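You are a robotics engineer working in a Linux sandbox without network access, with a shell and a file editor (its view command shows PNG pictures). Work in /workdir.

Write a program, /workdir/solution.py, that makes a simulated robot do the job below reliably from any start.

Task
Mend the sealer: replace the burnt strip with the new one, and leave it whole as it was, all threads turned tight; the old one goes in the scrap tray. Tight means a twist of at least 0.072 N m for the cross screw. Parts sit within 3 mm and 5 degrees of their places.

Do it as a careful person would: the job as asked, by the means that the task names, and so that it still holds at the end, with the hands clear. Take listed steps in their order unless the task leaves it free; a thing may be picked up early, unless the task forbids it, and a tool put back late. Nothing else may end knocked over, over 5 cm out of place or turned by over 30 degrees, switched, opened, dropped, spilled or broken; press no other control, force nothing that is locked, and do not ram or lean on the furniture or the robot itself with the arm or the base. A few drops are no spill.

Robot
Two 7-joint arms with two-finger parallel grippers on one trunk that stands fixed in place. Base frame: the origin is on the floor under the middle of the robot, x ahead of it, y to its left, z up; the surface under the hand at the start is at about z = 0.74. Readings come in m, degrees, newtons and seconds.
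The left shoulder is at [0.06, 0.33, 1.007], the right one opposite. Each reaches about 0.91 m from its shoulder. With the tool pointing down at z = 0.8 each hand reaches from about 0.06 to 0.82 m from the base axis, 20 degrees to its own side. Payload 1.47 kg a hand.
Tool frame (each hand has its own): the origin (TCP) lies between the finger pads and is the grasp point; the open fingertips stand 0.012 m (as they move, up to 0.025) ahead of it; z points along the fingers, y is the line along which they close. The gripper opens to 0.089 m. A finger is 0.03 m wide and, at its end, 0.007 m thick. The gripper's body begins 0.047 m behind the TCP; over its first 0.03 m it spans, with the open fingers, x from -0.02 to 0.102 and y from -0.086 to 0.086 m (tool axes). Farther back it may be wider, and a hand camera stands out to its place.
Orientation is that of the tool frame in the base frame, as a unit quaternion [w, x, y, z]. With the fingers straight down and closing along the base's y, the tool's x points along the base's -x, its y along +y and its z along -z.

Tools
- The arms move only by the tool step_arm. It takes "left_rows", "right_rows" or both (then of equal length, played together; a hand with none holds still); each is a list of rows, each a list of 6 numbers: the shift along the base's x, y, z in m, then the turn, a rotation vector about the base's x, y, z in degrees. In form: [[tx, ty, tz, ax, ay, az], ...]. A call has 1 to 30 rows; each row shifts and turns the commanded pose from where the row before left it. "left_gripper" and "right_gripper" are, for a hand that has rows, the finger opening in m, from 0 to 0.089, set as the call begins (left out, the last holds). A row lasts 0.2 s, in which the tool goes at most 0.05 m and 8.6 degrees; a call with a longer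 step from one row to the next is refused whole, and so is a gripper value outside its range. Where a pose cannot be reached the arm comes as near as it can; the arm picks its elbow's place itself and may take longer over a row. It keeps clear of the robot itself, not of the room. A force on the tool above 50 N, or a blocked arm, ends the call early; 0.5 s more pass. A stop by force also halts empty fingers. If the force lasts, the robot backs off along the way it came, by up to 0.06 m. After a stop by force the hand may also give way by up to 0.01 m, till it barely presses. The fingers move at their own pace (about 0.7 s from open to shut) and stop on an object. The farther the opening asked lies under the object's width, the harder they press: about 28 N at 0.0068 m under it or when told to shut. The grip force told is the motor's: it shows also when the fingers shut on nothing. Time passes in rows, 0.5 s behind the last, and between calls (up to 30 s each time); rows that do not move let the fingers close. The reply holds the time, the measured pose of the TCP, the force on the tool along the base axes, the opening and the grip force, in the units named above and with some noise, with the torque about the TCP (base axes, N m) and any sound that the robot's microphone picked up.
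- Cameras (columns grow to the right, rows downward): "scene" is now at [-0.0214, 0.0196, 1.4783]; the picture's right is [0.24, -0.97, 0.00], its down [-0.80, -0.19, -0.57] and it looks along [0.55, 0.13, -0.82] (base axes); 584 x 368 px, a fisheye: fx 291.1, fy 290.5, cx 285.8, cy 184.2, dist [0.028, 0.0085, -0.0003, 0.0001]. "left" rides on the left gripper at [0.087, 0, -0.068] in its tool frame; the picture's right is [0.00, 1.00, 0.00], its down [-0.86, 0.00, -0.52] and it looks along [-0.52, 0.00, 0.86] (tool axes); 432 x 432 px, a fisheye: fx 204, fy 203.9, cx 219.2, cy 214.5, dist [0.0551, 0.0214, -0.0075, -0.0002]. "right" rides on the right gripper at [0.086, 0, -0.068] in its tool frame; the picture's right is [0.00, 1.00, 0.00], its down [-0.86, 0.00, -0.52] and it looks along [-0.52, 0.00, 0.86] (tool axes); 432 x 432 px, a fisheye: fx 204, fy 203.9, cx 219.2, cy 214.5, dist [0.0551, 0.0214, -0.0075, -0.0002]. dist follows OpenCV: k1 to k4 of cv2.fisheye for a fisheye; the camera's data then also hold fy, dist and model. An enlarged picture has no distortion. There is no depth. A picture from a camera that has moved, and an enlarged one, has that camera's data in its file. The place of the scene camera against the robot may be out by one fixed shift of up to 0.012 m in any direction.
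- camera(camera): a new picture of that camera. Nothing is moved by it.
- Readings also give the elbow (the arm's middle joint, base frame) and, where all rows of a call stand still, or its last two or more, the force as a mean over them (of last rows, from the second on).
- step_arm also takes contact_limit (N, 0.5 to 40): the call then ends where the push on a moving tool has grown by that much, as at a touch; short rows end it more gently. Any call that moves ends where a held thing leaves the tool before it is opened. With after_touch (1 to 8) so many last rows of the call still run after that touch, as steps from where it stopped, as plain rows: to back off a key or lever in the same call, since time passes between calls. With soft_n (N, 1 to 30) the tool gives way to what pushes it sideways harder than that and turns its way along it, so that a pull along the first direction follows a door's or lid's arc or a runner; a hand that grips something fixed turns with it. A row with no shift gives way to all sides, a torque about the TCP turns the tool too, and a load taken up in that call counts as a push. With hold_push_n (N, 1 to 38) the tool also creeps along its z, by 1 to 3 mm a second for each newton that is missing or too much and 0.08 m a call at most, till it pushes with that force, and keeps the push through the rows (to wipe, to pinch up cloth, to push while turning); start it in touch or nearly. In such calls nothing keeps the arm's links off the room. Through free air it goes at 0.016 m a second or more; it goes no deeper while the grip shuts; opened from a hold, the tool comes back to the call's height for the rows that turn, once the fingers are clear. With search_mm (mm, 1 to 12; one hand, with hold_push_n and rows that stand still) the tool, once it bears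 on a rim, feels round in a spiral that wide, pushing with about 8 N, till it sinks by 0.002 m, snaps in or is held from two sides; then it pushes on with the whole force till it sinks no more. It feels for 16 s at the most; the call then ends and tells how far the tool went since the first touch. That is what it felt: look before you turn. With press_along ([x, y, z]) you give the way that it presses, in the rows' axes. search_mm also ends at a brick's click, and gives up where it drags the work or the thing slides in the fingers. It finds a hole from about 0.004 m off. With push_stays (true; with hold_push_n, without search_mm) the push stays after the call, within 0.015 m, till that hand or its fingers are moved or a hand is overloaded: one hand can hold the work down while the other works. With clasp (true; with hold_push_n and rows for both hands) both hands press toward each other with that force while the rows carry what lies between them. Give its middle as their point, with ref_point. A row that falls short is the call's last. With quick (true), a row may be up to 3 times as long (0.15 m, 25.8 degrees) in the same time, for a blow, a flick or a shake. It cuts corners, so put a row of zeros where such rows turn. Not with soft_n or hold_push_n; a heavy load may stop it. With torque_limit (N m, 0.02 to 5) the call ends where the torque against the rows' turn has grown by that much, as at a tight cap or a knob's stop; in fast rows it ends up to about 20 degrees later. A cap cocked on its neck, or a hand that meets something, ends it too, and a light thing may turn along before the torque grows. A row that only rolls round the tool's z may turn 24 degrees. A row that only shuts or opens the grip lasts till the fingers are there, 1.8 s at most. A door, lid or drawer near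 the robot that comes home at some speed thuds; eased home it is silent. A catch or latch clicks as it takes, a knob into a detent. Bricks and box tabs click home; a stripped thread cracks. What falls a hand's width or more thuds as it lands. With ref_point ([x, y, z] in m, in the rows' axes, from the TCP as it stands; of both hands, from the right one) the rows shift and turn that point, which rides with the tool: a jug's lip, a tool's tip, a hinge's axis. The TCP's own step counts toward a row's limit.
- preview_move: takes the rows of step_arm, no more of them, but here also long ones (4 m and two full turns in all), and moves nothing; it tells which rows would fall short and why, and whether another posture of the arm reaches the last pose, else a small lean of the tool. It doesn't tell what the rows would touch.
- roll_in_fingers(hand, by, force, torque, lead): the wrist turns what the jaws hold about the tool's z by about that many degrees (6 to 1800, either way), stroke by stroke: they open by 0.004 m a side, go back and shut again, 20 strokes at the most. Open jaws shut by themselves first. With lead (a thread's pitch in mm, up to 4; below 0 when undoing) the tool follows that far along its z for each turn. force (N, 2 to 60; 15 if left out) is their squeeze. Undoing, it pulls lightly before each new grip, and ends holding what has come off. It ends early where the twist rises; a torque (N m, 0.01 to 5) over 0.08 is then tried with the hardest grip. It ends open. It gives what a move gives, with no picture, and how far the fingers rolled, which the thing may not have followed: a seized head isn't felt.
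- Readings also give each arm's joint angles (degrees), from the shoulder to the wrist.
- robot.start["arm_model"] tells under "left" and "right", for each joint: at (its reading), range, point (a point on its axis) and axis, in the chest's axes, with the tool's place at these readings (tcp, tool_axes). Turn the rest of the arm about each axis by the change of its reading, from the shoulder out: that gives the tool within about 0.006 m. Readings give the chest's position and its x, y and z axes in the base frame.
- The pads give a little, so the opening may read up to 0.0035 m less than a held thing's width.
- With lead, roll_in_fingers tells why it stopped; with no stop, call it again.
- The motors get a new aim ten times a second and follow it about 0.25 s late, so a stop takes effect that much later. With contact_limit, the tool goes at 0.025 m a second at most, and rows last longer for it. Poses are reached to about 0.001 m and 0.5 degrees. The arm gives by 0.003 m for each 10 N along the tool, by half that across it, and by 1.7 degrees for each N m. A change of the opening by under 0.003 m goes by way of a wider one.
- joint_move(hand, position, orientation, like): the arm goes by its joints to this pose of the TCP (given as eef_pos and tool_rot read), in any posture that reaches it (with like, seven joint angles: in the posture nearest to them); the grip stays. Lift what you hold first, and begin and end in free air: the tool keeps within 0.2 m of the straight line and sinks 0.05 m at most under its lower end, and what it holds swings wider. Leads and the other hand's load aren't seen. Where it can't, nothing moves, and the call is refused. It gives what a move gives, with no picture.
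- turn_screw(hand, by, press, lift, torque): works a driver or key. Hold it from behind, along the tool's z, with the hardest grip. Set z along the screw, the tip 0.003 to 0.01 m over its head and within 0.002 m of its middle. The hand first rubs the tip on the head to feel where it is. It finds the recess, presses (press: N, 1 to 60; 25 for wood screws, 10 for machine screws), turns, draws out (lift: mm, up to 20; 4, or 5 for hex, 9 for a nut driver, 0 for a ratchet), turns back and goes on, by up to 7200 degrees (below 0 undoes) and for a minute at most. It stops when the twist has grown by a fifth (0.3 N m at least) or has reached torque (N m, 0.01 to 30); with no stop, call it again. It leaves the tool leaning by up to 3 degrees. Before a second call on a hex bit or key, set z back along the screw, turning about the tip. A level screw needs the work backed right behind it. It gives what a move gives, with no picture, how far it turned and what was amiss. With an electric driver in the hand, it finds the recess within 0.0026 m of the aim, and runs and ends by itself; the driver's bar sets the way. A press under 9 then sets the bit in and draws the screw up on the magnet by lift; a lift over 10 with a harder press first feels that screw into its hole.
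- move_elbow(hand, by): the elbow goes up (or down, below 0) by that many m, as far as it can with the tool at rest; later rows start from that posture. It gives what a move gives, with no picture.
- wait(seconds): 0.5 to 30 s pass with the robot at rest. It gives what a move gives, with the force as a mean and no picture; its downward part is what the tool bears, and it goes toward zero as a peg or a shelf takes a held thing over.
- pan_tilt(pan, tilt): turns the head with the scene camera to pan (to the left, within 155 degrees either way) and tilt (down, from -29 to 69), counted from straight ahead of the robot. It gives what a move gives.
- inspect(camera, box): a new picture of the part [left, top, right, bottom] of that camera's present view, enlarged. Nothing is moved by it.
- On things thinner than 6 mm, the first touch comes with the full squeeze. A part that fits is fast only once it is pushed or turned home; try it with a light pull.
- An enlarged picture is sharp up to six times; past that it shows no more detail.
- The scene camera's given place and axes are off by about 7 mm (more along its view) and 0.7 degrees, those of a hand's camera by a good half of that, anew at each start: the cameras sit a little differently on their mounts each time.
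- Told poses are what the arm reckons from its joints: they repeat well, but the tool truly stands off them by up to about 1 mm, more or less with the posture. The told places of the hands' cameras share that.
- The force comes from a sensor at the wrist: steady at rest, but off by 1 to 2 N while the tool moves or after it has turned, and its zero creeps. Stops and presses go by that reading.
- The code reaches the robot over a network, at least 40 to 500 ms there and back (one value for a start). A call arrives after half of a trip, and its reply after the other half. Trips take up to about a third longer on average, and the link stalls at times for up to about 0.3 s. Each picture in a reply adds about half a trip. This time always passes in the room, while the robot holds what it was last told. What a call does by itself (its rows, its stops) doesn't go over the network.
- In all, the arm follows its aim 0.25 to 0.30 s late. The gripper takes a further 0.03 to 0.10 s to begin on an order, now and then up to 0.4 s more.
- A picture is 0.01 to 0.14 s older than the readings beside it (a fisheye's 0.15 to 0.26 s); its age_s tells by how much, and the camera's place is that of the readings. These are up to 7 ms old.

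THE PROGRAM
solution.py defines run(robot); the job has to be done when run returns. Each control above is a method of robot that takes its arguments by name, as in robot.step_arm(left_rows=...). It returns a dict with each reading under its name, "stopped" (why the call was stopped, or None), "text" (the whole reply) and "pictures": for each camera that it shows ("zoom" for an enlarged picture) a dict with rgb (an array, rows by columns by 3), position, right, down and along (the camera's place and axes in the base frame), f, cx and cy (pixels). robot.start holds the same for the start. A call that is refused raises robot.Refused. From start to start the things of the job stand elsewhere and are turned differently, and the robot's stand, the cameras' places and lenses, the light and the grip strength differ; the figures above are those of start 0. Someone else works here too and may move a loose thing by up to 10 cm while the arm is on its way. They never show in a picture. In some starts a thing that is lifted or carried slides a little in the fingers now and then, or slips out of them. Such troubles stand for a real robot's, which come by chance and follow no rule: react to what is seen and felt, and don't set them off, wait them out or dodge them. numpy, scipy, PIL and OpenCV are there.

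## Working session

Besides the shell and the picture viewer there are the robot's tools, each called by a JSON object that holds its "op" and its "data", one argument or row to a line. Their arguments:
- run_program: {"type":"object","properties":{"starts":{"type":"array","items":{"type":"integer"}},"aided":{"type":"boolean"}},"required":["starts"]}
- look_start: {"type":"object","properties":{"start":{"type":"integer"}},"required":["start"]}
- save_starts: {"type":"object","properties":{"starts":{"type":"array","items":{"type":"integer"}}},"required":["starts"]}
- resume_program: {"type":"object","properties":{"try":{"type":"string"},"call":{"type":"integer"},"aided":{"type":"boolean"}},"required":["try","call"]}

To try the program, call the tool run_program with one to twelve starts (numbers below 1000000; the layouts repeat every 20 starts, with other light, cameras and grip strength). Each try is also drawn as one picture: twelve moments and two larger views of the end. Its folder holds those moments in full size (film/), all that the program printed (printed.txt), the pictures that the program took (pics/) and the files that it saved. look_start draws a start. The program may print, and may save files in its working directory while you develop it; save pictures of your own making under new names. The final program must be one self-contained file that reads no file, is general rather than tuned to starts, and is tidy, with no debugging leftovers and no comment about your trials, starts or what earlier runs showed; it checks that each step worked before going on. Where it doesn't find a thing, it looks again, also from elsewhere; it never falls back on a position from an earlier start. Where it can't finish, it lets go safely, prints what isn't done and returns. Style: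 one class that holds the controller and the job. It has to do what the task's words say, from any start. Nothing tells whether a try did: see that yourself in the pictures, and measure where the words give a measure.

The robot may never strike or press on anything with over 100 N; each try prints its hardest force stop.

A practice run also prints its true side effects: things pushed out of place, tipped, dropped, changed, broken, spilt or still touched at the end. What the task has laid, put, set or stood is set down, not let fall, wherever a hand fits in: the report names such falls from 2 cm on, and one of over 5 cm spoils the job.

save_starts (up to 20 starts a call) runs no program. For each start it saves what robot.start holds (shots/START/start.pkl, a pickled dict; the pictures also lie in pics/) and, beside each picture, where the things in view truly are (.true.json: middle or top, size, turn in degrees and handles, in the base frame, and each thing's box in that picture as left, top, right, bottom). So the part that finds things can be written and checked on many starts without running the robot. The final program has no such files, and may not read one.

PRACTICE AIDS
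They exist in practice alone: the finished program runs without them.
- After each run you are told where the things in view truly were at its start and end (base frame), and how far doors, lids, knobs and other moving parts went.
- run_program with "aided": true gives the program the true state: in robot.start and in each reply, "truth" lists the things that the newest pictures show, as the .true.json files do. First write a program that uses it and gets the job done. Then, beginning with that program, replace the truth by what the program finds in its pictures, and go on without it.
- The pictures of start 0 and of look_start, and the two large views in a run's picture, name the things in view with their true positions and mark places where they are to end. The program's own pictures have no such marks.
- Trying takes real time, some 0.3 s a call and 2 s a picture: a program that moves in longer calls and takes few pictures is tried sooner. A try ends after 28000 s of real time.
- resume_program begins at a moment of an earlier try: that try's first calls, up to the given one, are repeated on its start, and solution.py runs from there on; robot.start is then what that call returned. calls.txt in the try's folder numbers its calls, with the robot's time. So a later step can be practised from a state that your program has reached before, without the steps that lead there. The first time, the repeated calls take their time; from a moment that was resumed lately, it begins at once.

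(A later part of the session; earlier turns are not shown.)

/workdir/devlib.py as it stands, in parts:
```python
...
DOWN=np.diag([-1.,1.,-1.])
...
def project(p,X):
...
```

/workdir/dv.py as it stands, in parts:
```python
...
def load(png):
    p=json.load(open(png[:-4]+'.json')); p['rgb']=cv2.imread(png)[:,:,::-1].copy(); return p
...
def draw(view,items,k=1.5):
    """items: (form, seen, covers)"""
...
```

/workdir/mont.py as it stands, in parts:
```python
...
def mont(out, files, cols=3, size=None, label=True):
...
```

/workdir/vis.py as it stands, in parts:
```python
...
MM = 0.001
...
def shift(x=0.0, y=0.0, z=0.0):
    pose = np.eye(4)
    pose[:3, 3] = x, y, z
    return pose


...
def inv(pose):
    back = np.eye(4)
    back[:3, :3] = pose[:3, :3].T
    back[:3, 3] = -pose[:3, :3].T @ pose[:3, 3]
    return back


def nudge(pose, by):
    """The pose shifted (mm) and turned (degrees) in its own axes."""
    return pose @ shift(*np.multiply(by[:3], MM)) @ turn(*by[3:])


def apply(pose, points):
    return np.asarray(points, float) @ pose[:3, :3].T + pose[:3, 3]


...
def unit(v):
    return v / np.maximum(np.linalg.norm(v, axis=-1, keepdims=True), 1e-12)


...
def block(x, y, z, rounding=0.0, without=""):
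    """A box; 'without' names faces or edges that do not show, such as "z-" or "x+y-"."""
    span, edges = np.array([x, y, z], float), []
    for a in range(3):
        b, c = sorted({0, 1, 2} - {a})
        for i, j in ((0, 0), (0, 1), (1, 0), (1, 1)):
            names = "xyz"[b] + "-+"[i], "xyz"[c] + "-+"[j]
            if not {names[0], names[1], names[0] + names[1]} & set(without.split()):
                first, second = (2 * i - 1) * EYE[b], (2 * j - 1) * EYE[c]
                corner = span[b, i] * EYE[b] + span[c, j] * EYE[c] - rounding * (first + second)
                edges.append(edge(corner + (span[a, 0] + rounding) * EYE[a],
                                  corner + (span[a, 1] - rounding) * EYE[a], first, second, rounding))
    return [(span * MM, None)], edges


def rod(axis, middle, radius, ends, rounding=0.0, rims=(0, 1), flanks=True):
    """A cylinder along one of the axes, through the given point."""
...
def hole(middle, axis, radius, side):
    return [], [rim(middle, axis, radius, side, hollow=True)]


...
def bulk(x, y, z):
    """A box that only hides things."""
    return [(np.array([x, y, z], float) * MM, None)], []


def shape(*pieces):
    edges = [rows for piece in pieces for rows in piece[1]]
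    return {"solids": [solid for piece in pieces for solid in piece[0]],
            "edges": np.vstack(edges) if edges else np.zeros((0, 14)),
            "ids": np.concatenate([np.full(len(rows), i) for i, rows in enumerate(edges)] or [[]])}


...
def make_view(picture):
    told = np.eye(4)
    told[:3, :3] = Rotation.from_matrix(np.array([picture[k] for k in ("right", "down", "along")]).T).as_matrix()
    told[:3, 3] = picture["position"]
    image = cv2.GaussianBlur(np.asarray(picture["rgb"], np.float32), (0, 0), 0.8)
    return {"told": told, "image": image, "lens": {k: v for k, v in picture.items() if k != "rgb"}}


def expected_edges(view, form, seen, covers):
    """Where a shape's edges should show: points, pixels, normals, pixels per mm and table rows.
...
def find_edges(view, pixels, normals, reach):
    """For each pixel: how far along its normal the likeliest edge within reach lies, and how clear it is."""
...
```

```bash
cd /workdir && cat devlib.py && cat dv.py && cat run.sh && cat kin.py && nproc && free -g
```

```text
import numpy as np, cv2, json, pickle
from scipy.spatial.transform import Rotation as Rot
DOWN=np.diag([-1.,1.,-1.])
def rx(d): return Rot.from_euler('x',d,degrees=True).as_matrix()
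def ry(d): return Rot.from_euler('y',d,degrees=True).as_matrix()
def rz(d): return Rot.from_euler('z',d,degrees=True).as_matrix()
def A(*a): return np.array(a,float)
np.set_printoptions(precision=4,suppress=True,linewidth=200)
def project(p,X):
    X=np.atleast_2d(X)-p['position']
    c=np.stack([X@p['right'],X@p['down'],X@p['along']],1)
    if p.get('model')=='fisheye':
        r=np.hypot(c[:,0],c[:,1]); th=np.arctan2(r,c[:,2]); k=p['dist']
        td=th*(1+k[0]*th**2+k[1]*th**4+k[2]*th**6+k[3]*th**8)
        s=td/np.maximum(r,1e-9)
        return np.stack([p['cx']+p['f']*c[:,0]*s,p['cy']+p['fy']*c[:,1]*s],1)
    return np.stack([p['cx']+p['f']*c[:,0]/c[:,2],p['cy']+p['f']*c[:,1]/c[:,2]],1)
class Dev:
    def __init__(s,robot):
        s.robot=robot; s.r=robot.start; s.cam={}; s.log=[]
        for c,p in robot.start.get('pictures',{}).items(): s.cam[c]=p
    def call(s,name,**kw):
        s.r={**s.r,**getattr(s.robot,name)(**kw)}; return s.r
    def pos(s,h): return np.array(s.r[h+'_eef_pos'])
    def rot(s,h):
        q=s.r[h+'_tool_rot']; return Rot.from_quat([q[1],q[2],q[3],q[0]]).as_matrix()
    def F(s,h): return np.array(s.r[h+'_ft_force'])
    def show(s,h,tag=''):
        r=s.r
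        print(tag,h,'p',s.pos(h),'rv',np.round(Rot.from_matrix(s.rot(h)@DOWN.T).as_rotvec(degrees=True),1),'F',r[h+'_ft_force'],'T',r[h+'_torque'],'open',r[h+'_opening'],r[h+'_gripper_force'],'t',r['time_s'])
        extra=[l for l in r['text'].split('\n') if not l.startswith(('time_s','left_','right_','left joints','right joints','chest','head pan'))]
        if extra: print('    >>',' | '.join(extra).replace('the commanded pose now lies on the row\'s line, as far along as the tool got','').replace('the force on the tool changed by as much as was asked','TOUCH'))
    def truth(s,*names):
        for t in s.r.get('truth',{}).get('things',[]) if isinstance(s.r.get('truth'),dict) else s.r.get('truth',[]):
            if not names or any(n in t['name'] for n in names): print('    truth',t['name'],t.get('centre'),t.get('size'),t.get('yaw'),t.get('tilt'),t.get('foot_top_z'))
    def move(s,h,p=None,R=None,grip=None,step=0.04,ang=8.0,still=0,**kw):
        d=np.zeros(3) if p is None else np.array(p,float)-s.pos(h)
        w=np.zeros(3) if R is None else Rot.from_matrix(R@s.rot(h).T).as_rotvec(degrees=True)
        return s.rel(h,d,w,grip,step,ang,still,**kw)
    def rel(s,h,d,w=(0,0,0),grip=None,step=0.04,ang=8.0,still=0,**kw):
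        d=np.array(d,float); w=np.array(w,float)
        n=max(1,int(np.ceil(max(np.linalg.norm(d)/step,np.linalg.norm(w)/ang))))
        rows=[list(map(float,np.r_[d,w]/n))]*n+[[0.]*6]*still
        while rows:
            k={h+'_rows':rows[:30],**kw}; rows=rows[30:]
            if grip is not None: k[h+'_gripper']=grip
            s.call('step_arm',**k)
            if s.r['stopped']: break
        return s.r
    def grip(s,h,w): return s.call('step_arm',**{h+'_rows':[[0.]*6],h+'_gripper':w})
    def pic(s,c):
        s.call('camera',camera=c); s.cam[c]=s.r['pictures'][c]; return s.cam[c]
    def zoom(s,c,X,size):
        p=s.cam[c]; u=project(p,X)[0]; d=np.linalg.norm(np.array(X)-p['position']); hw=p['f']*size/2/d
        H,W=p['rgb'].shape[:2]; hw=min(hw,H/2-1); u=np.clip(u,hw,[W-hw,H-hw])
        s.call('inspect',camera=c,box=[int(round(v)) for v in (u[0]-hw,u[1]-hw,u[0]+hw,u[1]+hw)])
        return s.r['pictures']['zoom']
    def exact(s,h,p,R,tol=0.0002,n=4):
        for i in range(n):
            s.move(h,p,R)
            if np.linalg.norm(s.pos(h)-p)<tol: break
    def shot(s,h,X=None,size=None,tag=''):
        p=s.pic(h) if X is None else s.zoom(h,X,size)
        s.log.append(dict(hand=h,pic=p,pos=s.pos(h) if h!='scene' else None,rot=s.rot(h) if h!='scene' else None,w=s.r.get(h+'_opening'),tag=tag))
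    def save(s): pickle.dump(dict(shots=s.log),open('shots.pkl','wb'))
    def jm(s,h,p,R,like):
        q=Rot.from_matrix(R).as_quat()
        s.call('joint_move',hand=h,position=[float(v) for v in p],orientation=[float(q[k]) for k in (3,0,1,2)],like=like)
# dev drawing helpers
from vis import *
import json, pickle
np.set_printoptions(precision=2,suppress=True,linewidth=200)
def load(png):
    p=json.load(open(png[:-4]+'.json')); p['rgb']=cv2.imread(png)[:,:,::-1].copy(); return p
def ortho(view,cam,frame,xs,ys,z,ppm=8,grid=5):
    """picture of plane z (mm) of frame; columns = y (left=+y), rows = x (top=+x)"""
    X=np.arange(xs[1],xs[0],-1/ppm); Y=np.arange(ys[1],ys[0],-1/ppm)
    P=np.stack(np.broadcast_arrays(X[:,None],Y[None,:],z),-1)*MM
    u=project(view,apply(inv(cam)@frame,P)); im=sample(view['image'],u); im[~inside(view,u,0)]=0
    im=np.ascontiguousarray(im[:,:,::-1]).astype(np.uint8)
    if grid:
        o=im.copy()
        for x in range(int(np.ceil(xs[0]/grid))*grid,int(xs[1])+1,grid):
            r=int((xs[1]-x)*ppm); cv2.line(o,(0,r),(im.shape[1],r),(0,255,0),1)
        for y in range(int(np.ceil(ys[0]/grid))*grid,int(ys[1])+1,grid):
            c=int((ys[1]-y)*ppm); cv2.line(o,(c,0),(c,im.shape[0]),(0,255,0),1)
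        im=cv2.addWeighted(im,0.75,o,0.25,0)
        for x in range(int(np.ceil(xs[0]/grid/2))*grid*2,int(xs[1])+1,grid*2): cv2.putText(im,str(x),(2,int((xs[1]-x)*ppm)+4),0,0.4,(0,0,255),1)
        for y in range(int(np.ceil(ys[0]/grid/2))*grid*2,int(ys[1])+1,grid*2): cv2.putText(im,str(y),(int((ys[1]-y)*ppm)-10,12),0,0.4,(0,0,255),1)
    return im
def draw(view,items,k=1.5):
    """items: (form, seen, covers)"""
    im=cv2.resize(np.ascontiguousarray(view['image'][:,:,::-1]).astype(np.uint8),None,fx=k,fy=k,interpolation=cv2.INTER_CUBIC)
    for form,seen,covers in items:
        pts,px,n,sc,rows=expected_edges(view,form,seen,covers)
        if len(pts)==0: continue
        off,cl=find_edges(view,px,n,np.maximum(0.5*sc,2))
        for u,o,c,s in zip(px,off,cl,sc):
            col=(0,255,0) if c>0.3 and abs(o)<2*np.hypot(0.4,0.12*s) else (255,0,255)
            cv2.circle(im,tuple(int(round(v*4)) for v in (u+0.5)*k-0.5),5,col,-1,cv2.LINE_AA,2)
    return im
#!/bin/bash
# builds solution.py from devlib.py and stdin
cat /workdir/devlib.py - > /workdir/solution.py
import pickle, numpy as np
from devlib import *
from scipy.optimize import least_squares
M=pickle.load(open('shots/0/start.pkl','rb'))['arm_model']
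CH=A(0,0,1.007)
def fk(h,q,allp=False):
    m=M[h]; R=np.eye(3); t=np.zeros(3); pts=[]
    for i in range(7):
        a=np.array(m['axis'][i]); a=a/np.linalg.norm(a); p=np.array(m['point'][i])
        pts.append(R@p+t+CH)
        Ri=Rot.from_rotvec(a*np.radians(q[i]-m['at'][i])).as_matrix()
        t=t+R@(p-Ri@p); R=R@Ri
    P=R@np.array(m['tcp'])+t+CH; T=R@np.array(m['tool_axes']).T
    return (P,T,pts) if allp else (P,T)
def ik(h,P,T,q0,w=0.0005):
    rg=np.array(M[h]['range'])
    q0=np.array(q0,float)
    def f(q,w):
        p,R=fk(h,q); return np.r_[(p-P)*10,Rot.from_matrix(R@T.T).as_rotvec(),w*(q-q0)]
    q=least_squares(f,np.clip(q0,rg[:,0]+1,rg[:,1]-1),bounds=(rg[:,0],rg[:,1]),args=(w,)).x
    q=least_squares(f,q,bounds=(rg[:,0],rg[:,1]),args=(w/100,)).x
    return q,np.linalg.norm(f(q,0))
if __name__=='__main__':
    print(fk('left',[75.0, 0.4, -33.0, 121.1, 0.6, 58.7, -48.5]))
    for h in M: print(h,[np.round(p,3) for p in fk(h,[0]*7,True)[2]],fk(h,[0]*7))
    q0=[72.8,-18.2,-41.6,116.6,-12.2,77.5,-60]
    q,e=ik('right',A(0.262,-0.29,0.785),rz(-90)@DOWN,q0); print('pick',q.round(),e)
    # driver direction = tool x of the right hand; tilt = how far the tip is lowered
    for P in (A(0.33,-0.05,1.0),A(0.40,-0.05,1.05)):
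      for yaw in (0,20,45,70,90):
        for tilt in (90,60,45,0):
            T=rz(yaw)@ry(-tilt)@DOWN
            out=[]
            for j7 in (-100,100):
                qq,e=ik('right',P,T,list(q[:6])+[j7]); out.append(f"{qq.round()} {e:.3f} el{fk('right',qq,True)[2][3].round(2)}")
            print(P,yaw,tilt,*out)
2
               total        used        free      shared  buff/cache   available
Mem:               3           0           3           0           0           3
Swap:              0           0           0
```

View /workdir/start0/pics/000_scene.png

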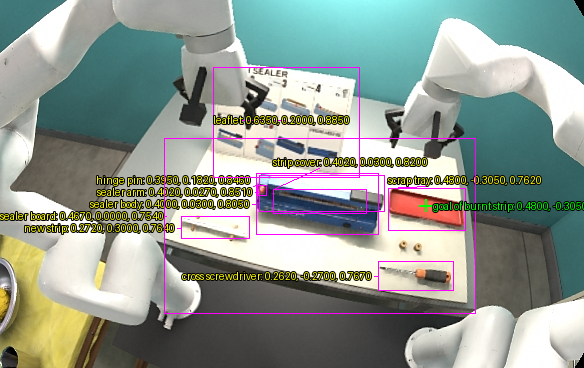

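```bash
cd /workdir && ls runs | head -80 && python3 -c "
import pickle,numpy as np
from devlib import *
for f in ['runs/010_start0/shots.pkl','runs/013_start0/shots.pkl','runs/014_start0/shots.pkl']:
    d=pickle.load(open(f,'rb')); print(f,d.keys())
    for i,s in enumerate(d['shots']):
        p=s['pic']
        print(i,s['hand'],None if s['pos'] is None else s['pos'],None if s['rot'] is None else np.round(Rot.from_matrix(s['rot']@DOWN.T).as_rotvec(degrees=True)),s.get('w'),round(p['f']),p.get('model'),s.get('tag'))
print({k:v for k,v in p.items() if k!='rgb'})
"; cat mont.py; cat shots/0/pics/000_scene.true.json | head -c 3500
```

```text
002_start0
003_start0
004_start0
005_start0
006_start0
007_start0
008_start0
009_start0
010_start0
010_start21
010_start23
010_start35
011_start0
012_start0
013_start0
014_start0
015_start41
015_start42
015_start43
015_start44
015_start45
015_start46
015_start47
015_start48
015_start49
015_start53
015_start55
015_start58
runs/010_start0/shots.pkl dict_keys(['shots', 'B'])
0 left [0.4017 0.1301 0.944 ] [0. 0. 0.] 0.0889 204 fisheye None
1 left [0.4017 0.1301 0.944 ] [0. 0. 0.] 0.0889 602 None None
2 left [ 0.4013 -0.0703  0.9441] [0. 0. 0.] 0.0889 204 fisheye None
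3 left [ 0.4013 -0.0703  0.9441] [0. 0. 0.] 0.0889 598 None None
4 left [0.4011 0.1998 0.9437] [ 0. -0. 90.] 0.0889 204 fisheye None
5 left [0.4011 0.1998 0.9437] [ 0. -0. 90.] 0.0889 544 None None
6 left [ 0.402  -0.05    0.9438] [-0. -0. 90.] 0.0889 204 fisheye None
7 left [ 0.402  -0.05    0.9438] [-0. -0. 90.] 0.0889 484 None None
8 left [0.3613 0.1298 0.944 ] [   0.    0. -180.] 0.0889 204 fisheye None
9 left [0.3613 0.1298 0.944 ] [   0.    0. -180.] 0.0889 511 None None
10 left [0.2822 0.0797 0.8632] [-0. -0. 90.] 0.0889 204 fisheye None
11 left [0.2822 0.0797 0.8632] [-0. -0. 90.] 0.0889 666 None None
12 left [0.2822 0.0797 0.8632] [-0. -0. 90.] 0.0889 666 None None
13 left [0.2822 0.0797 0.8632] [-0. -0. 90.] 0.0502 204 fisheye None
14 left [0.2822 0.0797 0.8632] [-0. -0. 90.] 0.0502 697 None None
15 left [0.2822 0.0797 0.8632] [-0. -0. 90.] 0.0502 701 None None
16 left [0.2822 0.0797 0.8632] [-0. -0. 90.] 0.0099 204 fisheye None
17 left [0.2822 0.0797 0.8632] [-0. -0. 90.] 0.0099 710 None None
18 left [0.2822 0.0797 0.8632] [-0. -0. 90.] 0.0099 705 None None
runs/013_start0/shots.pkl dict_keys(['shots'])
0 right [0.4014 0.0301 0.84  ] [  0.  -0. -90.] 0.0281 204 fisheye 
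1 right [0.4014 0.0301 0.84  ] [  0.  -0. -90.] 0.0281 390 None cover held
2 right [0.4005 0.0295 0.8854] [ -0.  -0. -90.] 0.0281 204 fisheye 
3 right [0.4005 0.0295 0.8854] [ -0.  -0. -90.] 0.0281 313 None cover up
4 right [0.4965 0.03   0.908 ] [ -0.   0. -90.] 0.0452 204 fisheye 
5 right [0.4027 0.0695 0.9038] [  0.  -0. -90.] 0.0452 204 fisheye 
6 right [0.4027 0.0695 0.9038] [  0.  -0. -90.] 0.0452 733 None burnt
7 right [ 0.4015 -0.1198  0.9044] [ -0.  -0. -90.] 0.0452 204 fisheye 
8 right [ 0.4015 -0.1198  0.9044] [ -0.  -0. -90.] 0.0452 730 None burnt
9 right [0.4017 0.0296 0.8405] [  0.   0. -90.] 0.016 204 fisheye 
10 right [0.4017 0.0296 0.8405] [  0.   0. -90.] 0.016 557 None strip held
11 right [0.4014 0.0293 0.8553] [  0.   0. -90.] 0.016 204 fisheye 
12 right [0.4014 0.0293 0.8553] [  0.   0. -90.] 0.016 589 None strip up
13 right [ 0.48   -0.3047  0.9022] [  0.   0. -90.] 0.03 204 fisheye 
14 right [ 0.48   -0.3047  0.9022] [  0.   0. -90.] 0.03 469 None tray
15 right [0.4013 0.0906 0.9045] [ -0.   0. -90.] 0.06 204 fisheye 
16 right [0.4013 0.0906 0.9045] [ -0.   0. -90.] 0.06 510 None bare
17 right [0.403  0.0296 0.9041] [  0.  -0. -90.] 0.06 204 fisheye 
18 right [0.403  0.0296 0.9041] [  0.  -0. -90.] 0.06 359 None bare
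19 right [ 0.402 -0.14   0.904] [  0.  -0. -90.] 0.06 204 fisheye 
20 right [ 0.402 -0.14   0.904] [  0.  -0. -90.] 0.06 539 None bare
21 right [ 0.4017 -0.0794  0.9041] [-0. -0.  0.] 0.06 204 fisheye 
22 right [ 0.4017 -0.0794  0.9041] [-0. -0.  0.] 0.06 659 None bare
23 right [0.4015 0.1504 0.923 ] [-0. -0. -0.] 0.06 204 fisheye 
24 right [0.4015 0.1504 0.923 ] [-0. -0. -0.] 0.06 725 None bare
25 right [0.382  0.1496 0.9237] [  0.   0. 180.] 0.06 204 fisheye 
26 right [0.382  0.1496 0.9237] [  0.   0. 180.] 0.06 675 None bare
runs/014_start0/shots.pkl dict_keys(['shots'])
0 right [0.4015 0.0297 0.8415] [  0.   0. -90.] 0.0281 204 fisheye 
1 right [0.4015 0.0297 0.8415] [  0.   0. -90.] 0.0281 430 None grip
2 right [0.4018 0.0298 0.8665] [  0.   0. -90.] 0.0281 204 fisheye 
3 right [0.4018 0.0298 0.8665] [  0.   0. -90.] 0.0281 430 None up
4 right [0.4971 0.0288 0.799 ] [  0.  -0. -90.] 0.0281 204 fisheye 
5 right [0.4971 0.0288 0.799 ] [  0.  -0. -90.] 0.0281 429 None over
6 right [0.4971 0.0299 0.7796] [  0.  -0. -90.] 0.0281 204 fisheye 
7 right [0.4971 0.0299 0.7796] [  0.  -0. -90.] 0.0281 429 None down
8 right [0.4975 0.0296 0.7808] [  0.   0. -90.] 0.0452 204 fisheye 
9 right [0.4975 0.0296 0.7808] [  0.   0. -90.] 0.0452 427 None stood
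10 right [0.497  0.0288 0.8001] [  0.  -0. -90.] 0.0281 204 fisheye 
11 right [0.497  0.0288 0.8001] [  0.  -0. -90.] 0.0281 428 None up again
12 right [0.4028 0.0299 0.8625] [ -0.  -0. -90.] 0.0281 204 fisheye 
13 right [0.4028 0.0299 0.8625] [ -0.  -0. -90.] 0.0281 426 None above
14 right [0.4027 0.0302 0.8418] [ -0.  -0. -90.] 0.0281 204 fisheye 
15 right [0.4027 0.0302 0.8418] [ -0.  -0. -90.] 0.0281 429 None home
{'position': array([0.4032, 0.1171, 0.9089]), 'right': array([ 1.    , -0.0042,  0.0016]), 'down': array([-0.0045, -0.8547,  0.5192]), 'along': array([-0.0008, -0.5192, -0.8547]), 'f': 428.6, 'cx': 223.1, 'cy': 668.7, 'age_s': 0.206}
import sys, cv2, numpy as np
def mont(out, files, cols=3, size=None, label=True):
    ims=[cv2.imread(f) if isinstance(f,str) else f for f in files]
    if size: ims=[cv2.resize(i,(size,int(i.shape[0]*size/i.shape[1])),interpolation=cv2.INTER_AREA if size<i.shape[1] else cv2.INTER_CUBIC) for i in ims]
    H=max(i.shape[0] for i in ims); W=max(i.shape[1] for i in ims)
    n=len(ims); rows=(n+cols-1)//cols
    M=np.zeros((rows*H,cols*W,3),np.uint8)
    for k,i in enumerate(ims):
        r,c=divmod(k,cols); M[r*H:r*H+i.shape[0],c*W:c*W+i.shape[1]]=i
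        if label and isinstance(files[k],str): cv2.putText(M,files[k].split('/')[-1][:-4],(c*W+3,r*H+14),0,0.5,(0,255,255),1)
    cv2.imwrite(out,M)
if __name__=='__main__':
    mont(sys.argv[1],sys.argv[4:],int(sys.argv[2]),int(sys.argv[3]) or None)
{"time_s": 0.0, "things": [{"name": "new strip", "centre": [0.272, 0.3, 0.764], "size": [0.2, 0.016, 0.008], "yaw": -90.0, "tilt": 0, "foot_top_z": [0.76, 0.768], "box": [181, 216, 249, 238]}, {"name": "strip cover", "centre": [0.402, 0.03, 0.82], "size": [0.258, 0.028, 0.012], "yaw": -90.0, "tilt": 0, "foot_top_z": [0.814, 0.826], "box": [273, 189, 366, 213]}, {"name": "sealer arm", "centre": [0.402, 0.027, 0.851], "size": [0.331, 0.034, 0.043], "yaw": -90.0, "tilt": 0, "foot_top_z": [0.83, 0.873], "box": [259, 175, 384, 211]}, {"name": "hinge pin", "centre": [0.395, 0.182, 0.846], "size": [0.018, 0.018, 0.062], "yaw": -90.0, "tilt": 92, "foot_top_z": [0.836, 0.856], "box": [257, 185, 266, 195]}, {"name": "sealer scrap", "top": [0.48, -0.305, 0.756], "size": [0.244, 0.079], "yaw": -90.0}, {"name": "sealer body", "centre": [0.4, 0.03, 0.805], "size": [0.34, 0.087, 0.106], "yaw": -90.0, "tilt": 0, "foot_top_z": [0.752, 0.858], "box": [256, 173, 378, 234]}, {"name": "scrap tray", "centre": [0.48, -0.305, 0.762], "size": [0.25, 0.085, 0.02], "yaw": -90.0, "tilt": 0, "foot_top_z": [0.752, 0.772], "box": [388, 188, 465, 230]}, {"name": "sealer board", "centre": [0.467, 0.0, 0.754], "size": [0.88, 0.53, 0.028], "yaw": -90.0, "tilt": 0, "foot_top_z": [0.74, 0.768], "box": [164, 138, 475, 313]}, {"name": "cross screwdriver", "centre": [0.262, -0.27, 0.767], "size": [0.204, 0.034, 0.031], "yaw": 90.0, "tilt": 0, "foot_top_z": [0.752, 0.783], "handles": [[0.262, -0.326, 0.767]], "box": [378, 261, 453, 290]}, {"name": "leaflet", "centre":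 [0.635, 0.2, 0.885], "size": [0.42, 0.193, 0.265], "yaw": -90.0, "tilt": 0, "foot_top_z": [0.752, 1.017], "box": [213, 67, 359, 177]}]}
```

```bash
cd /workdir && python3 -c "
import pickle,numpy as np
from mont import mont
d=pickle.load(open('runs/010_start0/shots.pkl','rb'))['shots']
mont('v/a.png',[d[i]['pic']['rgb'][:,:,::-1] for i in (0,1,2,4,5,6,7,8,9,13,14,16)],4,400)
d=pickle.load(open('runs/013_start0/shots.pkl','rb'))['shots']
mont('v/b.png',[d[i]['pic']['rgb'][:,:,::-1] for i in (0,2,5,6,8,11,12,13,15,16,20,24)],4,400)
"
```

```text
(no output)
```

View /workdir/v/a.png

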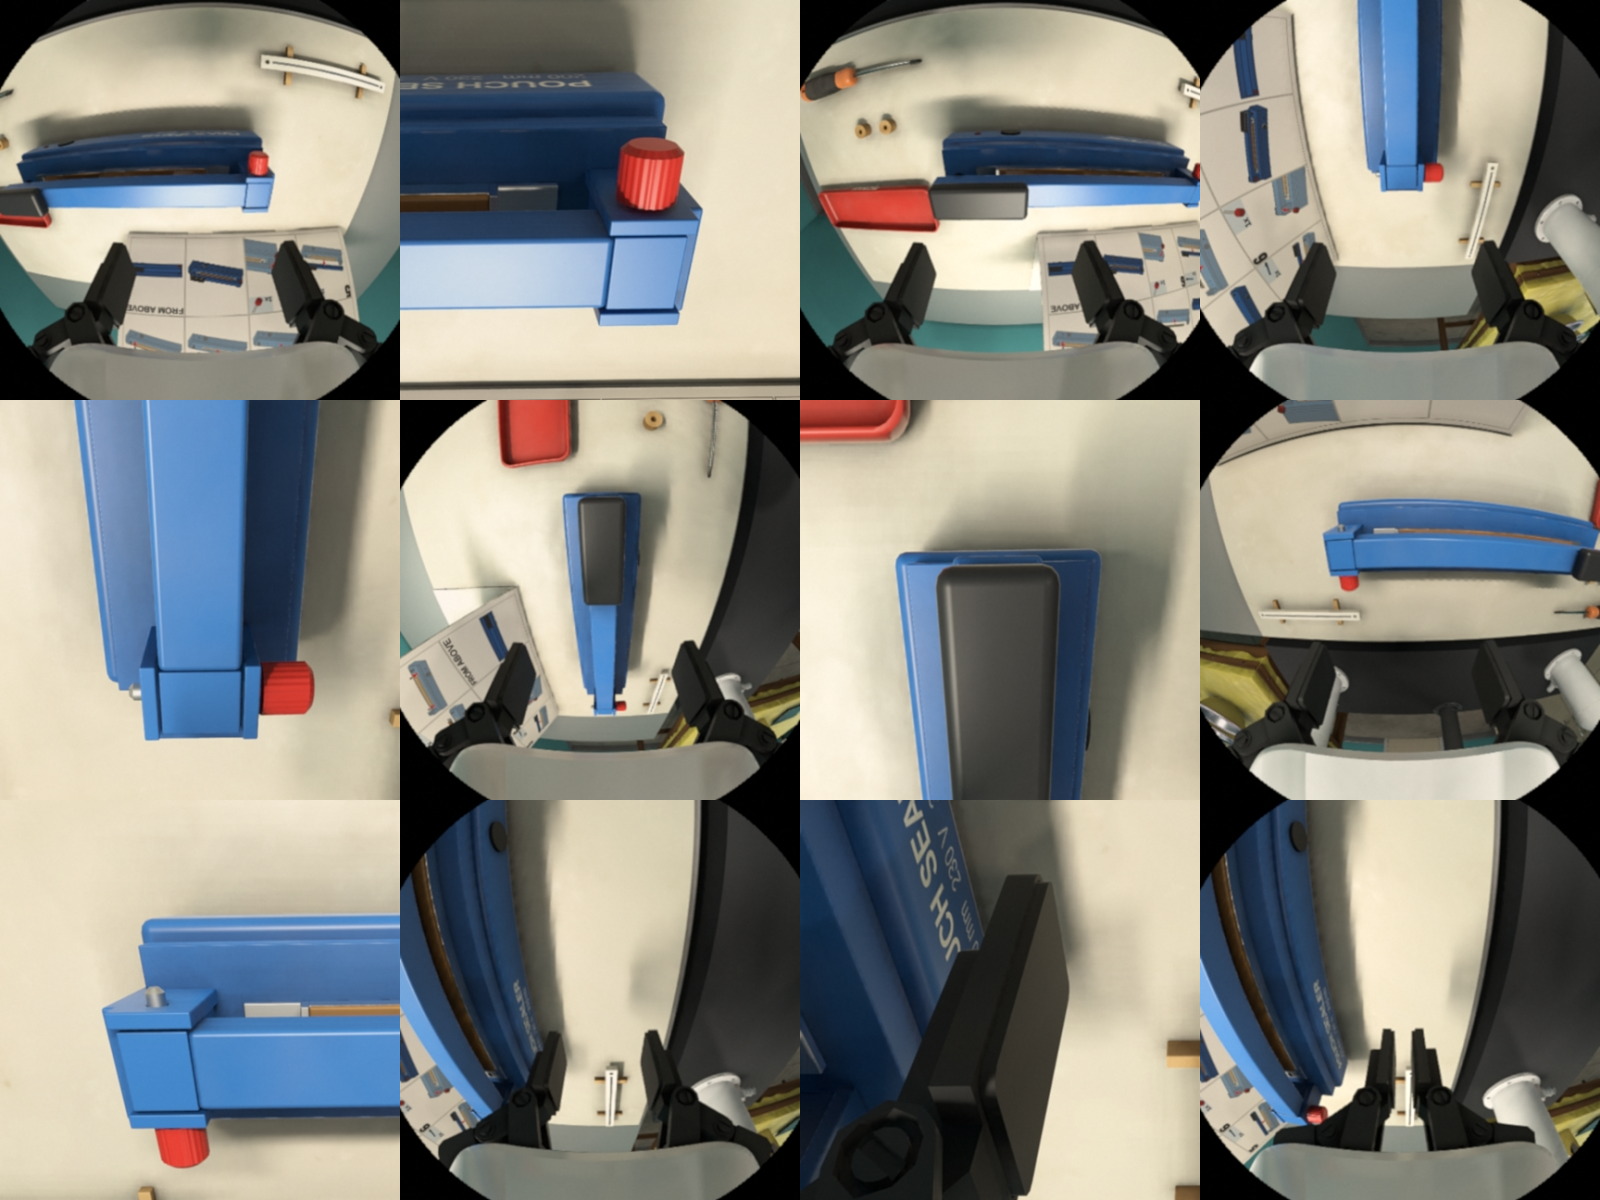

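View /workdir/v/b.png

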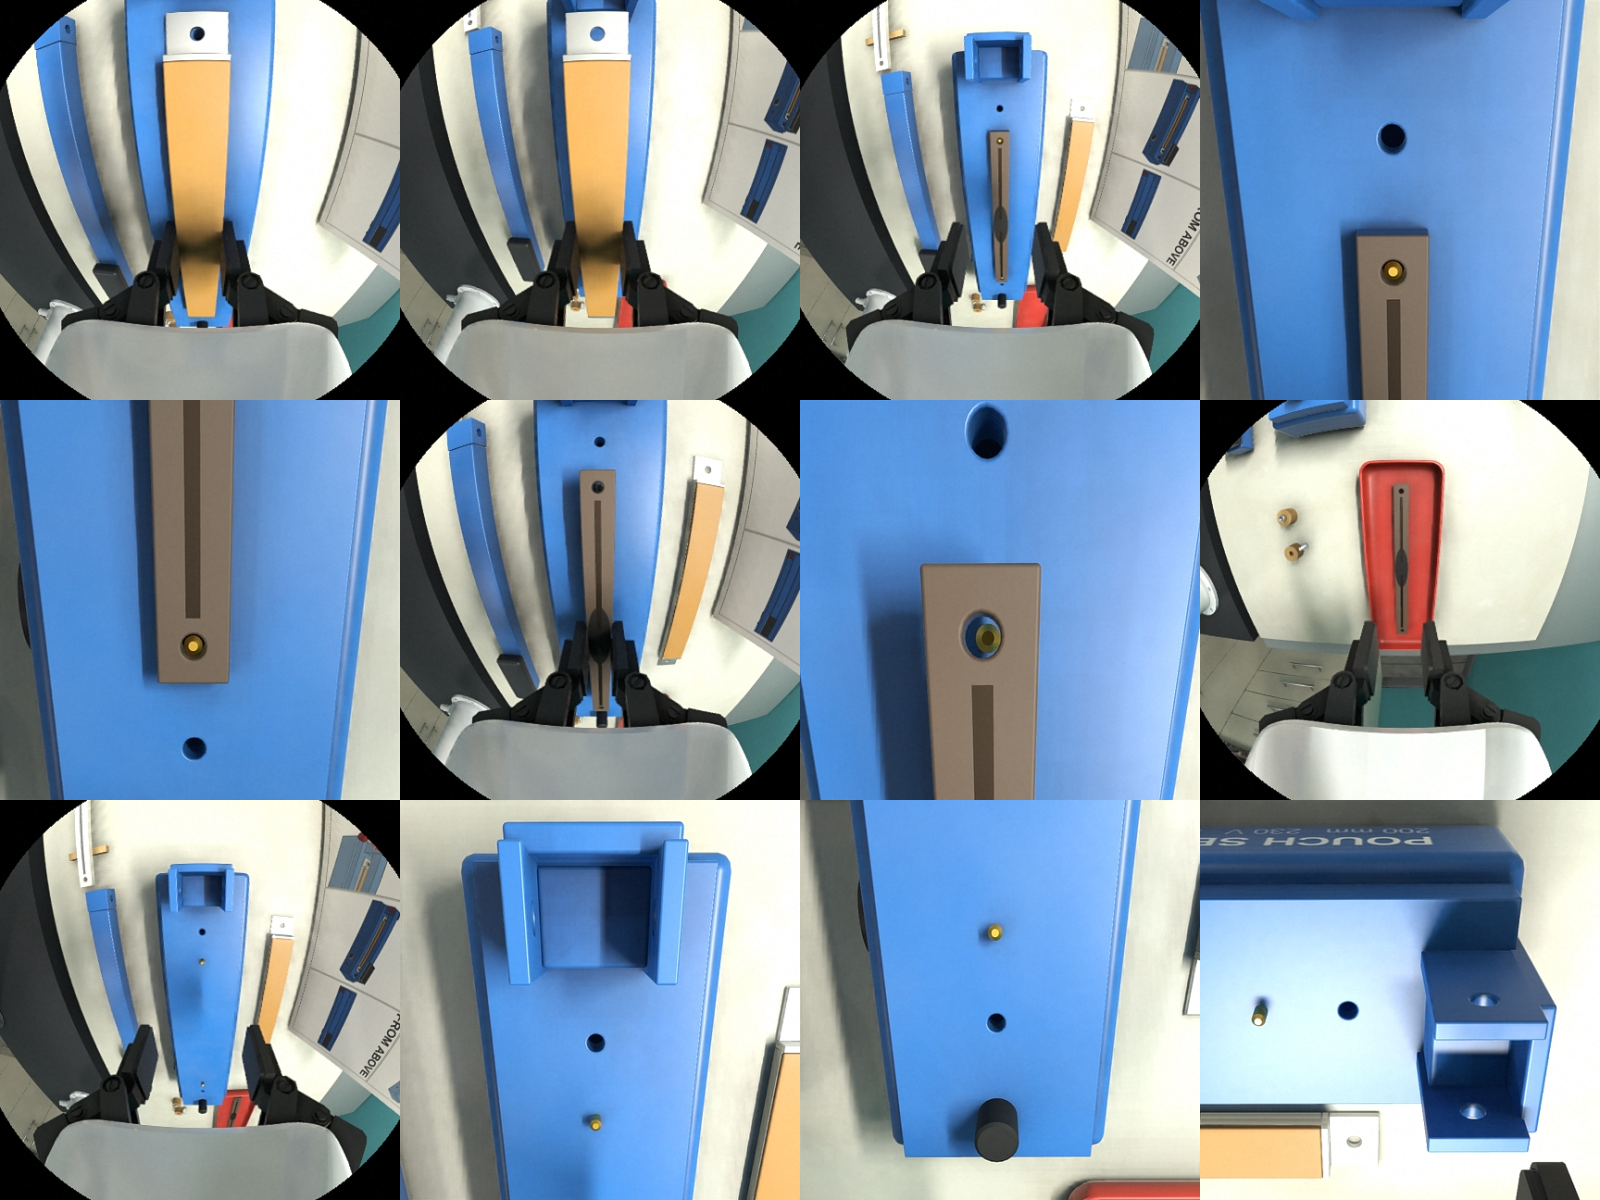

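```bash
cd /workdir && cat > dims.py <<'EOF'
# dev: fit model dimensions + poses to pictures
from dv import *
from mont import mont
class Fit:
    """vars: name -> (value array, doubt array). terms: (view, formfn(V), seenfn(V), coversfn(V))"""
    def __init__(s): s.V={}; s.D={}; s.V0={}; s.terms=[]
    def var(s,name,val,doubt):
        s.V[name]=np.atleast_1d(np.array(val,float)).copy(); s.V0[name]=s.V[name].copy(); s.D[name]=np.broadcast_to(np.array(doubt,float),s.V[name].shape).copy()
    def dims(s,doubt=2,**kw):
        for k,v in kw.items():
            if isinstance(v,tuple): s.var(k,v[0]+1.37e-3,v[1])
            else: s.var(k,v+1.37e-3,doubt)
    class G:
        def __init__(g,V): g.V=V; g.used=set()
        def __getattr__(g,k):
            g.used.add(k); v=g.V[k]; return v[0] if len(v)==1 else v
        def __getitem__(g,k): return g.__getattr__(k)
    def pts(s,form,seen,rows):
        r=form['edges'][rows]; eye=inv(seen)[:3,3]
        base,along,first,second=r[:,0:3],r[:,3:6],r[:,6:9],r[:,9:12]; rounding,flank=r[:,12:13],r[:,13:14]
        sight=unit(eye-base); faces=((sight*first).sum(1)>0.03).astype(int)+((sight*second).sum(1)>0.03)
        across,bis=unit(np.cross(along,sight)),unit(first+second)
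        side=np.where(flank!=0,flank,np.sign((across*bis).sum(1,keepdims=True)))
        return apply(seen,base+rounding*np.where((faces==2)[:,None],bis,side*across))
    def run(s,reaches=(3,2,1.5,1,0.7,0.5,0.4),quiet=False):
        idx={}; n=0
        for k in s.V:
            for j in range(len(s.V[k])):
                if s.D[k][j]>0: idx[k,j]=n; n+=1
        d=np.array([s.D[k][j] for k,j in idx])
        for reach in reaches:
            J=[];g=[];c=[];w=[]; s.sh=[]
            for view,ff,sf,cf in s.terms:
                G1=s.G(s.V); form=ff(G1); G2=s.G(s.V); seen=sf(G2)
                p,px,nr,sc,rows=expected_edges(view,form,seen,cf(s.G(s.V)) if cf else [])
                if len(p)<3: s.sh.append(0); continue
                width=np.maximum(reach*sc,1.5+reach); off,cl=find_edges(view,px,nr,width); noise=np.hypot(0.4,0.12*sc)
                Jt=np.zeros((len(p),n),np.float32)
                for k in G1.used|G2.used:
                    for j in range(len(s.V[k])):
                        if (k,j) not in idx: continue
                        e=1e-4; s.V[k][j]+=e; f2=ff(s.G(s.V)) if k in G1.used else form
                        if len(f2['edges'])==len(form['edges']):
                            Jt[:,idx[k,j]]=np.clip(((project(view,s.pts(f2,sf(s.G(s.V)),rows))-px)*nr).sum(1)/e/noise,-1e3,1e3)
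                        s.V[k][j]-=e
                J.append(Jt); g.append(off/noise); c.append(cl); w.append(width/noise); s.sh.append(np.mean((cl>0.3)&(np.abs(off/noise)<2)))
            J,g,c,w=map(np.concatenate,(J,g,c,w)); x=np.array([s.V[k][j]-s.V0[k][j] for k,j in idx]); st=np.zeros(n)
            for _ in range(6):
                W=0.2*c/(1+((g-J@st)/(0.4*w))**2)**2; N=J.T@(J*W[:,None])+np.diag(d**-2.)
                st=np.linalg.solve(N,J.T@(W*g)-x/d**2)
            for (k,j),i in idx.items(): s.V[k][j]+=st[i]
        sd=np.sqrt(np.diag(np.linalg.inv(N))); s.sd={kj:sd[i] for kj,i in idx.items()}
        if not quiet: s.report()
    def report(s,skip='_'):
        print(' '.join(f"{k}={v[0]:.2f}({s.sd.get((k,0),0):.2f})" for k,v in s.V.items() if len(v)==1 and s.D[k][0]>0))
        for k,v in s.V.items():
            if len(v)>1 and not k.startswith(skip): print(k,v,'sd',np.array([s.sd.get((k,j),0) for j in range(len(v))]))
        print('share',np.array(s.sh))
    def pics(s,out,which=None,cols=3,size=None,k=1.25):
        by={}
        for view,ff,sf,cf in s.terms:
            G=s.G(s.V); by.setdefault(id(view),(view,[]))[1].append((ff(G),sf(G),cf(G) if cf else []))
        L=list(by.values()); L=L if which is None else [L[i] for i in which]
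        mont(out,[draw(v,it,k) for v,it in L],cols,size)
def tool(sh):
    T=np.eye(4); T[:3,:3]=sh['rot']; T[:3,3]=sh['pos']; return T
GRIP=shape(bulk((-20,45),(-86,86),(-150,-47)),bulk((-16,16),(-70,70),(-60,25)))
EOF
cat > fit1.py <<'EOF'
from dims import *
def body(g):
    P=[block((-g.bx,g.bx),(-170,170),(-62,g.bz),g.br,"z-"),
       block((-g.dx,g.dx),(-g.dy,g.dy),(-20,0),g.dr,"z-"),
       block((g.ci,g.co),(g.c0,g.c1),(0,g.cz),g.cr),block((-g.co,-g.ci),(g.c0,g.c1),(0,g.cz),g.cr),
       block((-g.wx,g.wx),(g.w0,g.w1),(0,g.wz),g.cr,"z-"),
       block((-g.ci,g.ci),(g.f0,g.w0),(0,g.fz),g.cr,"x- x+ y+"),
       rod(2,(0,g.py,0),g.pr,(0,g.pz),g.prr,rims=(1,))]
    for s in (-1,1):
        P+=[hole((0,s*118,0),2,g.hr,1),rod(2,(0,s*92,0),g.gr,(0,g.gz),rims=()),rod(2,(0,s*92,0),g.gr2,(0,g.gz2),rims=(1,),flanks=False),
            hole((s*g.co,g.oy,g.oz),0,g.orad,s),hole((s*g.ci,g.oy,g.oz),0,g.orad2,-s)]
    return shape(*P)
F=Fit()
F.dims(bx=40,bz=-12,br=(4,2),dx=35,dy=166,dr=(0.6,0.3),ci=14,co=18.5,c0=140,c1=166,cz=(44,0.5),cr=(0.5,0.2),wx=18,w0=165,w1=169,wz=(40,4),f0=141,fz=(18,5),py=-150,pr=7,pz=(20,4),prr=(1,0.5),hr=3,gr=2,gz=(5,0),gr2=1,gz2=(7,2),oy=152,oz=(32,0),orad=4,orad2=4)
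S=pickle.load(open('runs/013_start0/shots.pkl','rb'))['shots']
B=shift(.402,.03,.814)
F.var('eye',[0]*6,[4,4,4,.4,.4,.4]); F.var('B',[0]*6,[1,1,.5,.05,.05,.1])
for i in range(15,27):
    v=make_view(S[i]['pic']); n=f'_v{(i-15)//2}'; F.var(n,[0]*6,[.3,.3,.3,.03,.03,.03]); T=tool(S[i])
    F.terms.append((v,body,lambda g,v=v,n=n:inv(nudge(v['told'],g.eye))@nudge(nudge(B,g.B),g[n]),lambda g,v=v,T=T:[(GRIP,inv(v['told'])@T,0.004)]))
if __name__=='__main__':
    D=dict(F.D); 
    for k in F.D:
        if len(F.D[k])==1: F.D[k]=F.D[k]*0
    F.run((5,4,3,2,1.5)); F.D=D; F.run()
    F.pics('v/a.png',[1,5,7,9,11,3]); pickle.dump(F.V,open('fit1.pkl','wb'))
    for k in F.V:
        if k[0]=='_': print(k,F.V[k])
EOF
time python3 fit1.py
```

```text
eye [ 2.98 -1.54 -5.24 -0.67 -0.3   0.1 ] sd [0.19 0.33 0.45 0.05 0.04 0.05]
B [ 0.96 -0.6  -0.06  0.04 -0.12 -0.03] sd [0.15 0.15 0.5  0.03 0.04 0.06]
share [0.56 0.55 0.57 0.47 0.64 0.73 0.65 0.7  0.64 0.55 0.56 0.36]
bx=41.04(0.40) bz=-12.00(2.00) br=3.57(1.95) dx=34.60(0.08) dy=166.04(0.13) dr=0.84(0.25) ci=13.99(0.05) co=18.83(0.05) c0=139.03(0.08) c1=164.75(0.13) cz=44.07(0.15) cr=0.43(0.13) wx=18.78(0.11) w0=163.38(0.13) w1=168.73(0.13) wz=36.55(0.29) f0=141.15(0.09) fz=20.12(0.31) py=-149.92(0.12) pr=6.93(0.05) pz=20.12(0.22) prr=0.18(0.24) hr=2.56(0.05) gr=1.90(0.07) gr2=1.03(0.04) gz2=7.26(0.16) oy=152.26(0.14) orad=3.60(0.12) orad2=4.01(0.14)
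eye [ 2.77 -0.34 -4.87 -0.23 -0.29  0.14] sd [0.19 0.37 0.48 0.07 0.04 0.05]
B [ 0.62 -0.37 -0.06  0.02 -0.03 -0.05] sd [0.15 0.15 0.5  0.03 0.04 0.06]
share [0.7  0.88 0.68 0.85 0.57 0.88 0.76 0.82 0.76 0.78 0.64 0.83]
_v0 [-0.07  0.07  0.02 -0.   -0.    0.  ]
_v1 [-0.03 -0.15  0.05  0.   -0.01  0.  ]
_v2 [-0.03 -0.09  0.09 -0.   -0.   -0.01]
_v3 [-0.06  0.03  0.11 -0.01  0.    0.01]
_v4 [ 0.07  0.1  -0.05  0.01  0.   -0.03]
_v5 [ 0.17  0.01 -0.25  0.01 -0.    0.02]
real	0m11.808s
user	0m13.046s
sys	0m0.178s
```

View /workdir/v/a.png

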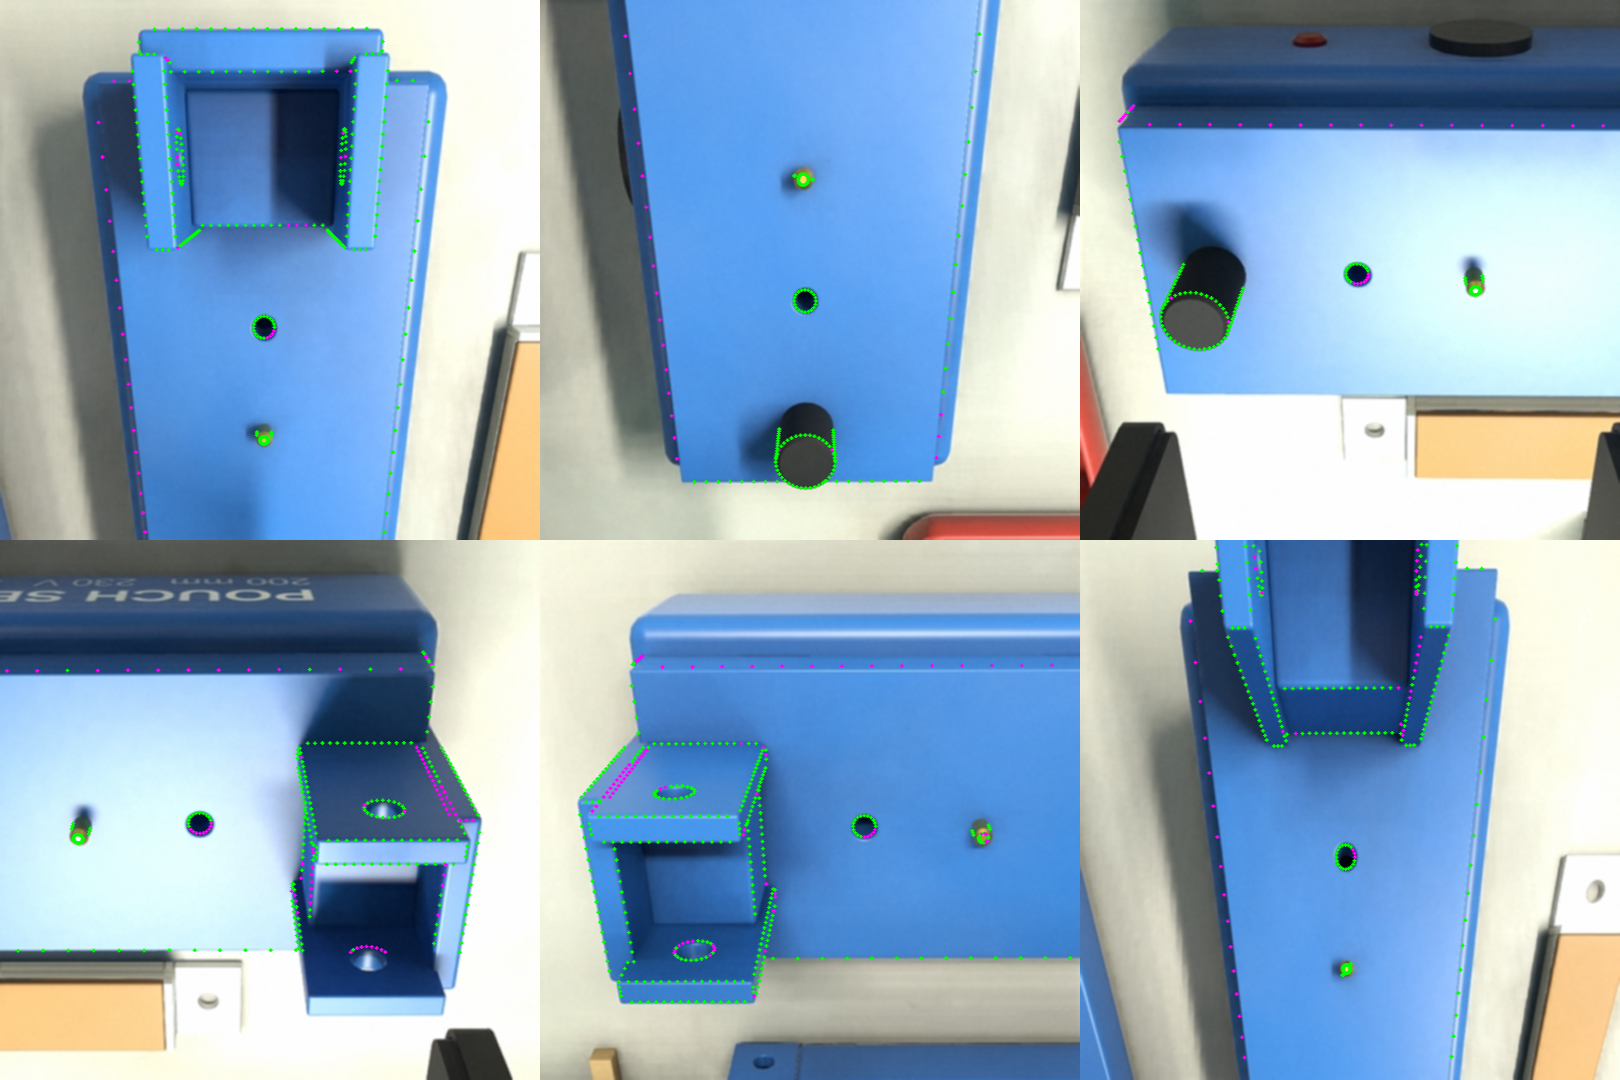

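```bash
cd /workdir && python3 - <<'EOF'
import re
s=open('vis.py').read()
s=s.replace("    return [(span * MM, None)], edges","    return [((span + 0.3 * rounding * np.array([1, -1])) * MM, None)], edges")
open('vis.py','w').write(s)
s=open('fit1.py').read()
s=s.replace("bx=40,bz=-12,br=(4,2),dx=35,dy=166,dr=(0.6,0.3),ci=14,co=18.5,c0=140,c1=166","bx=41,bz=-12,br=(5,2),dx=34,dy=166,dr=(0.0,0),ci=14,co=19,c0=139,c1=165").replace("wx=18,w0=165,w1=169,wz=(40,4)","wx=19,w0=163.4,w1=168.7,wz=(36.5,4)").replace("fz=(18,5)","fz=(20,5)").replace("prr=(1,0.5),hr=3","prr=(0,0),hr=2.6")
s=s.replace("(-20,0),g.dr","(g.bz,0),g.dr").replace("block((-g.bx,g.bx),(-170,170),(-62,g.bz),g.br,\"z-\")","block((-g.bx,g.bx),(-g.by,g.by),(g.b0,g.bz),g.br)").replace("bx=41,","bx=41,by=170,b0=-60,")
s=s.replace("F.run((5,4,3,2,1.5))","F.run((5,4,3,2,1.5),1)")
open('fit1.py','w').write(s)
EOF
python3 fit1.py
```

```text
bx=41.80(0.20) by=169.88(0.28) b0=-59.02(0.65) bz=-14.14(0.36) br=5.21(0.76) dx=33.91(0.05) dy=165.81(0.10) ci=14.00(0.04) co=18.90(0.05) c0=139.07(0.08) c1=164.78(0.12) cz=43.90(0.14) cr=0.44(0.13) wx=18.80(0.11) w0=163.43(0.13) w1=168.78(0.13) wz=36.37(0.28) f0=141.18(0.09) fz=20.19(0.31) py=-149.98(0.11) pr=6.91(0.04) pz=20.05(0.19) hr=2.62(0.04) gr=1.90(0.07) gr2=1.04(0.04) gz2=7.13(0.16) oy=152.22(0.13) orad=3.59(0.12) orad2=3.99(0.13)
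eye [ 2.74  0.04 -4.87 -0.11 -0.28  0.15] sd [0.18 0.36 0.48 0.07 0.04 0.05]
B [ 0.61 -0.38 -0.07  0.04 -0.07 -0.05] sd [0.15 0.15 0.5  0.03 0.03 0.06]
share [0.7  0.93 0.77 0.9  0.68 0.98 0.76 0.94 0.75 0.84 0.64 0.88]
_v0 [-0.02  0.02  0.02 -0.   -0.01  0.  ]
_v1 [-0.08 -0.07 -0.08 -0.   -0.   -0.01]
_v2 [-0.09 -0.11  0.06 -0.   -0.    0.01]
_v3 [ 0.03  0.06  0.09 -0.01 -0.    0.02]
_v4 [ 0.02  0.09 -0.03  0.02  0.   -0.05]
_v5 [ 0.2  -0.03 -0.09  0.02 -0.01  0.02]
```

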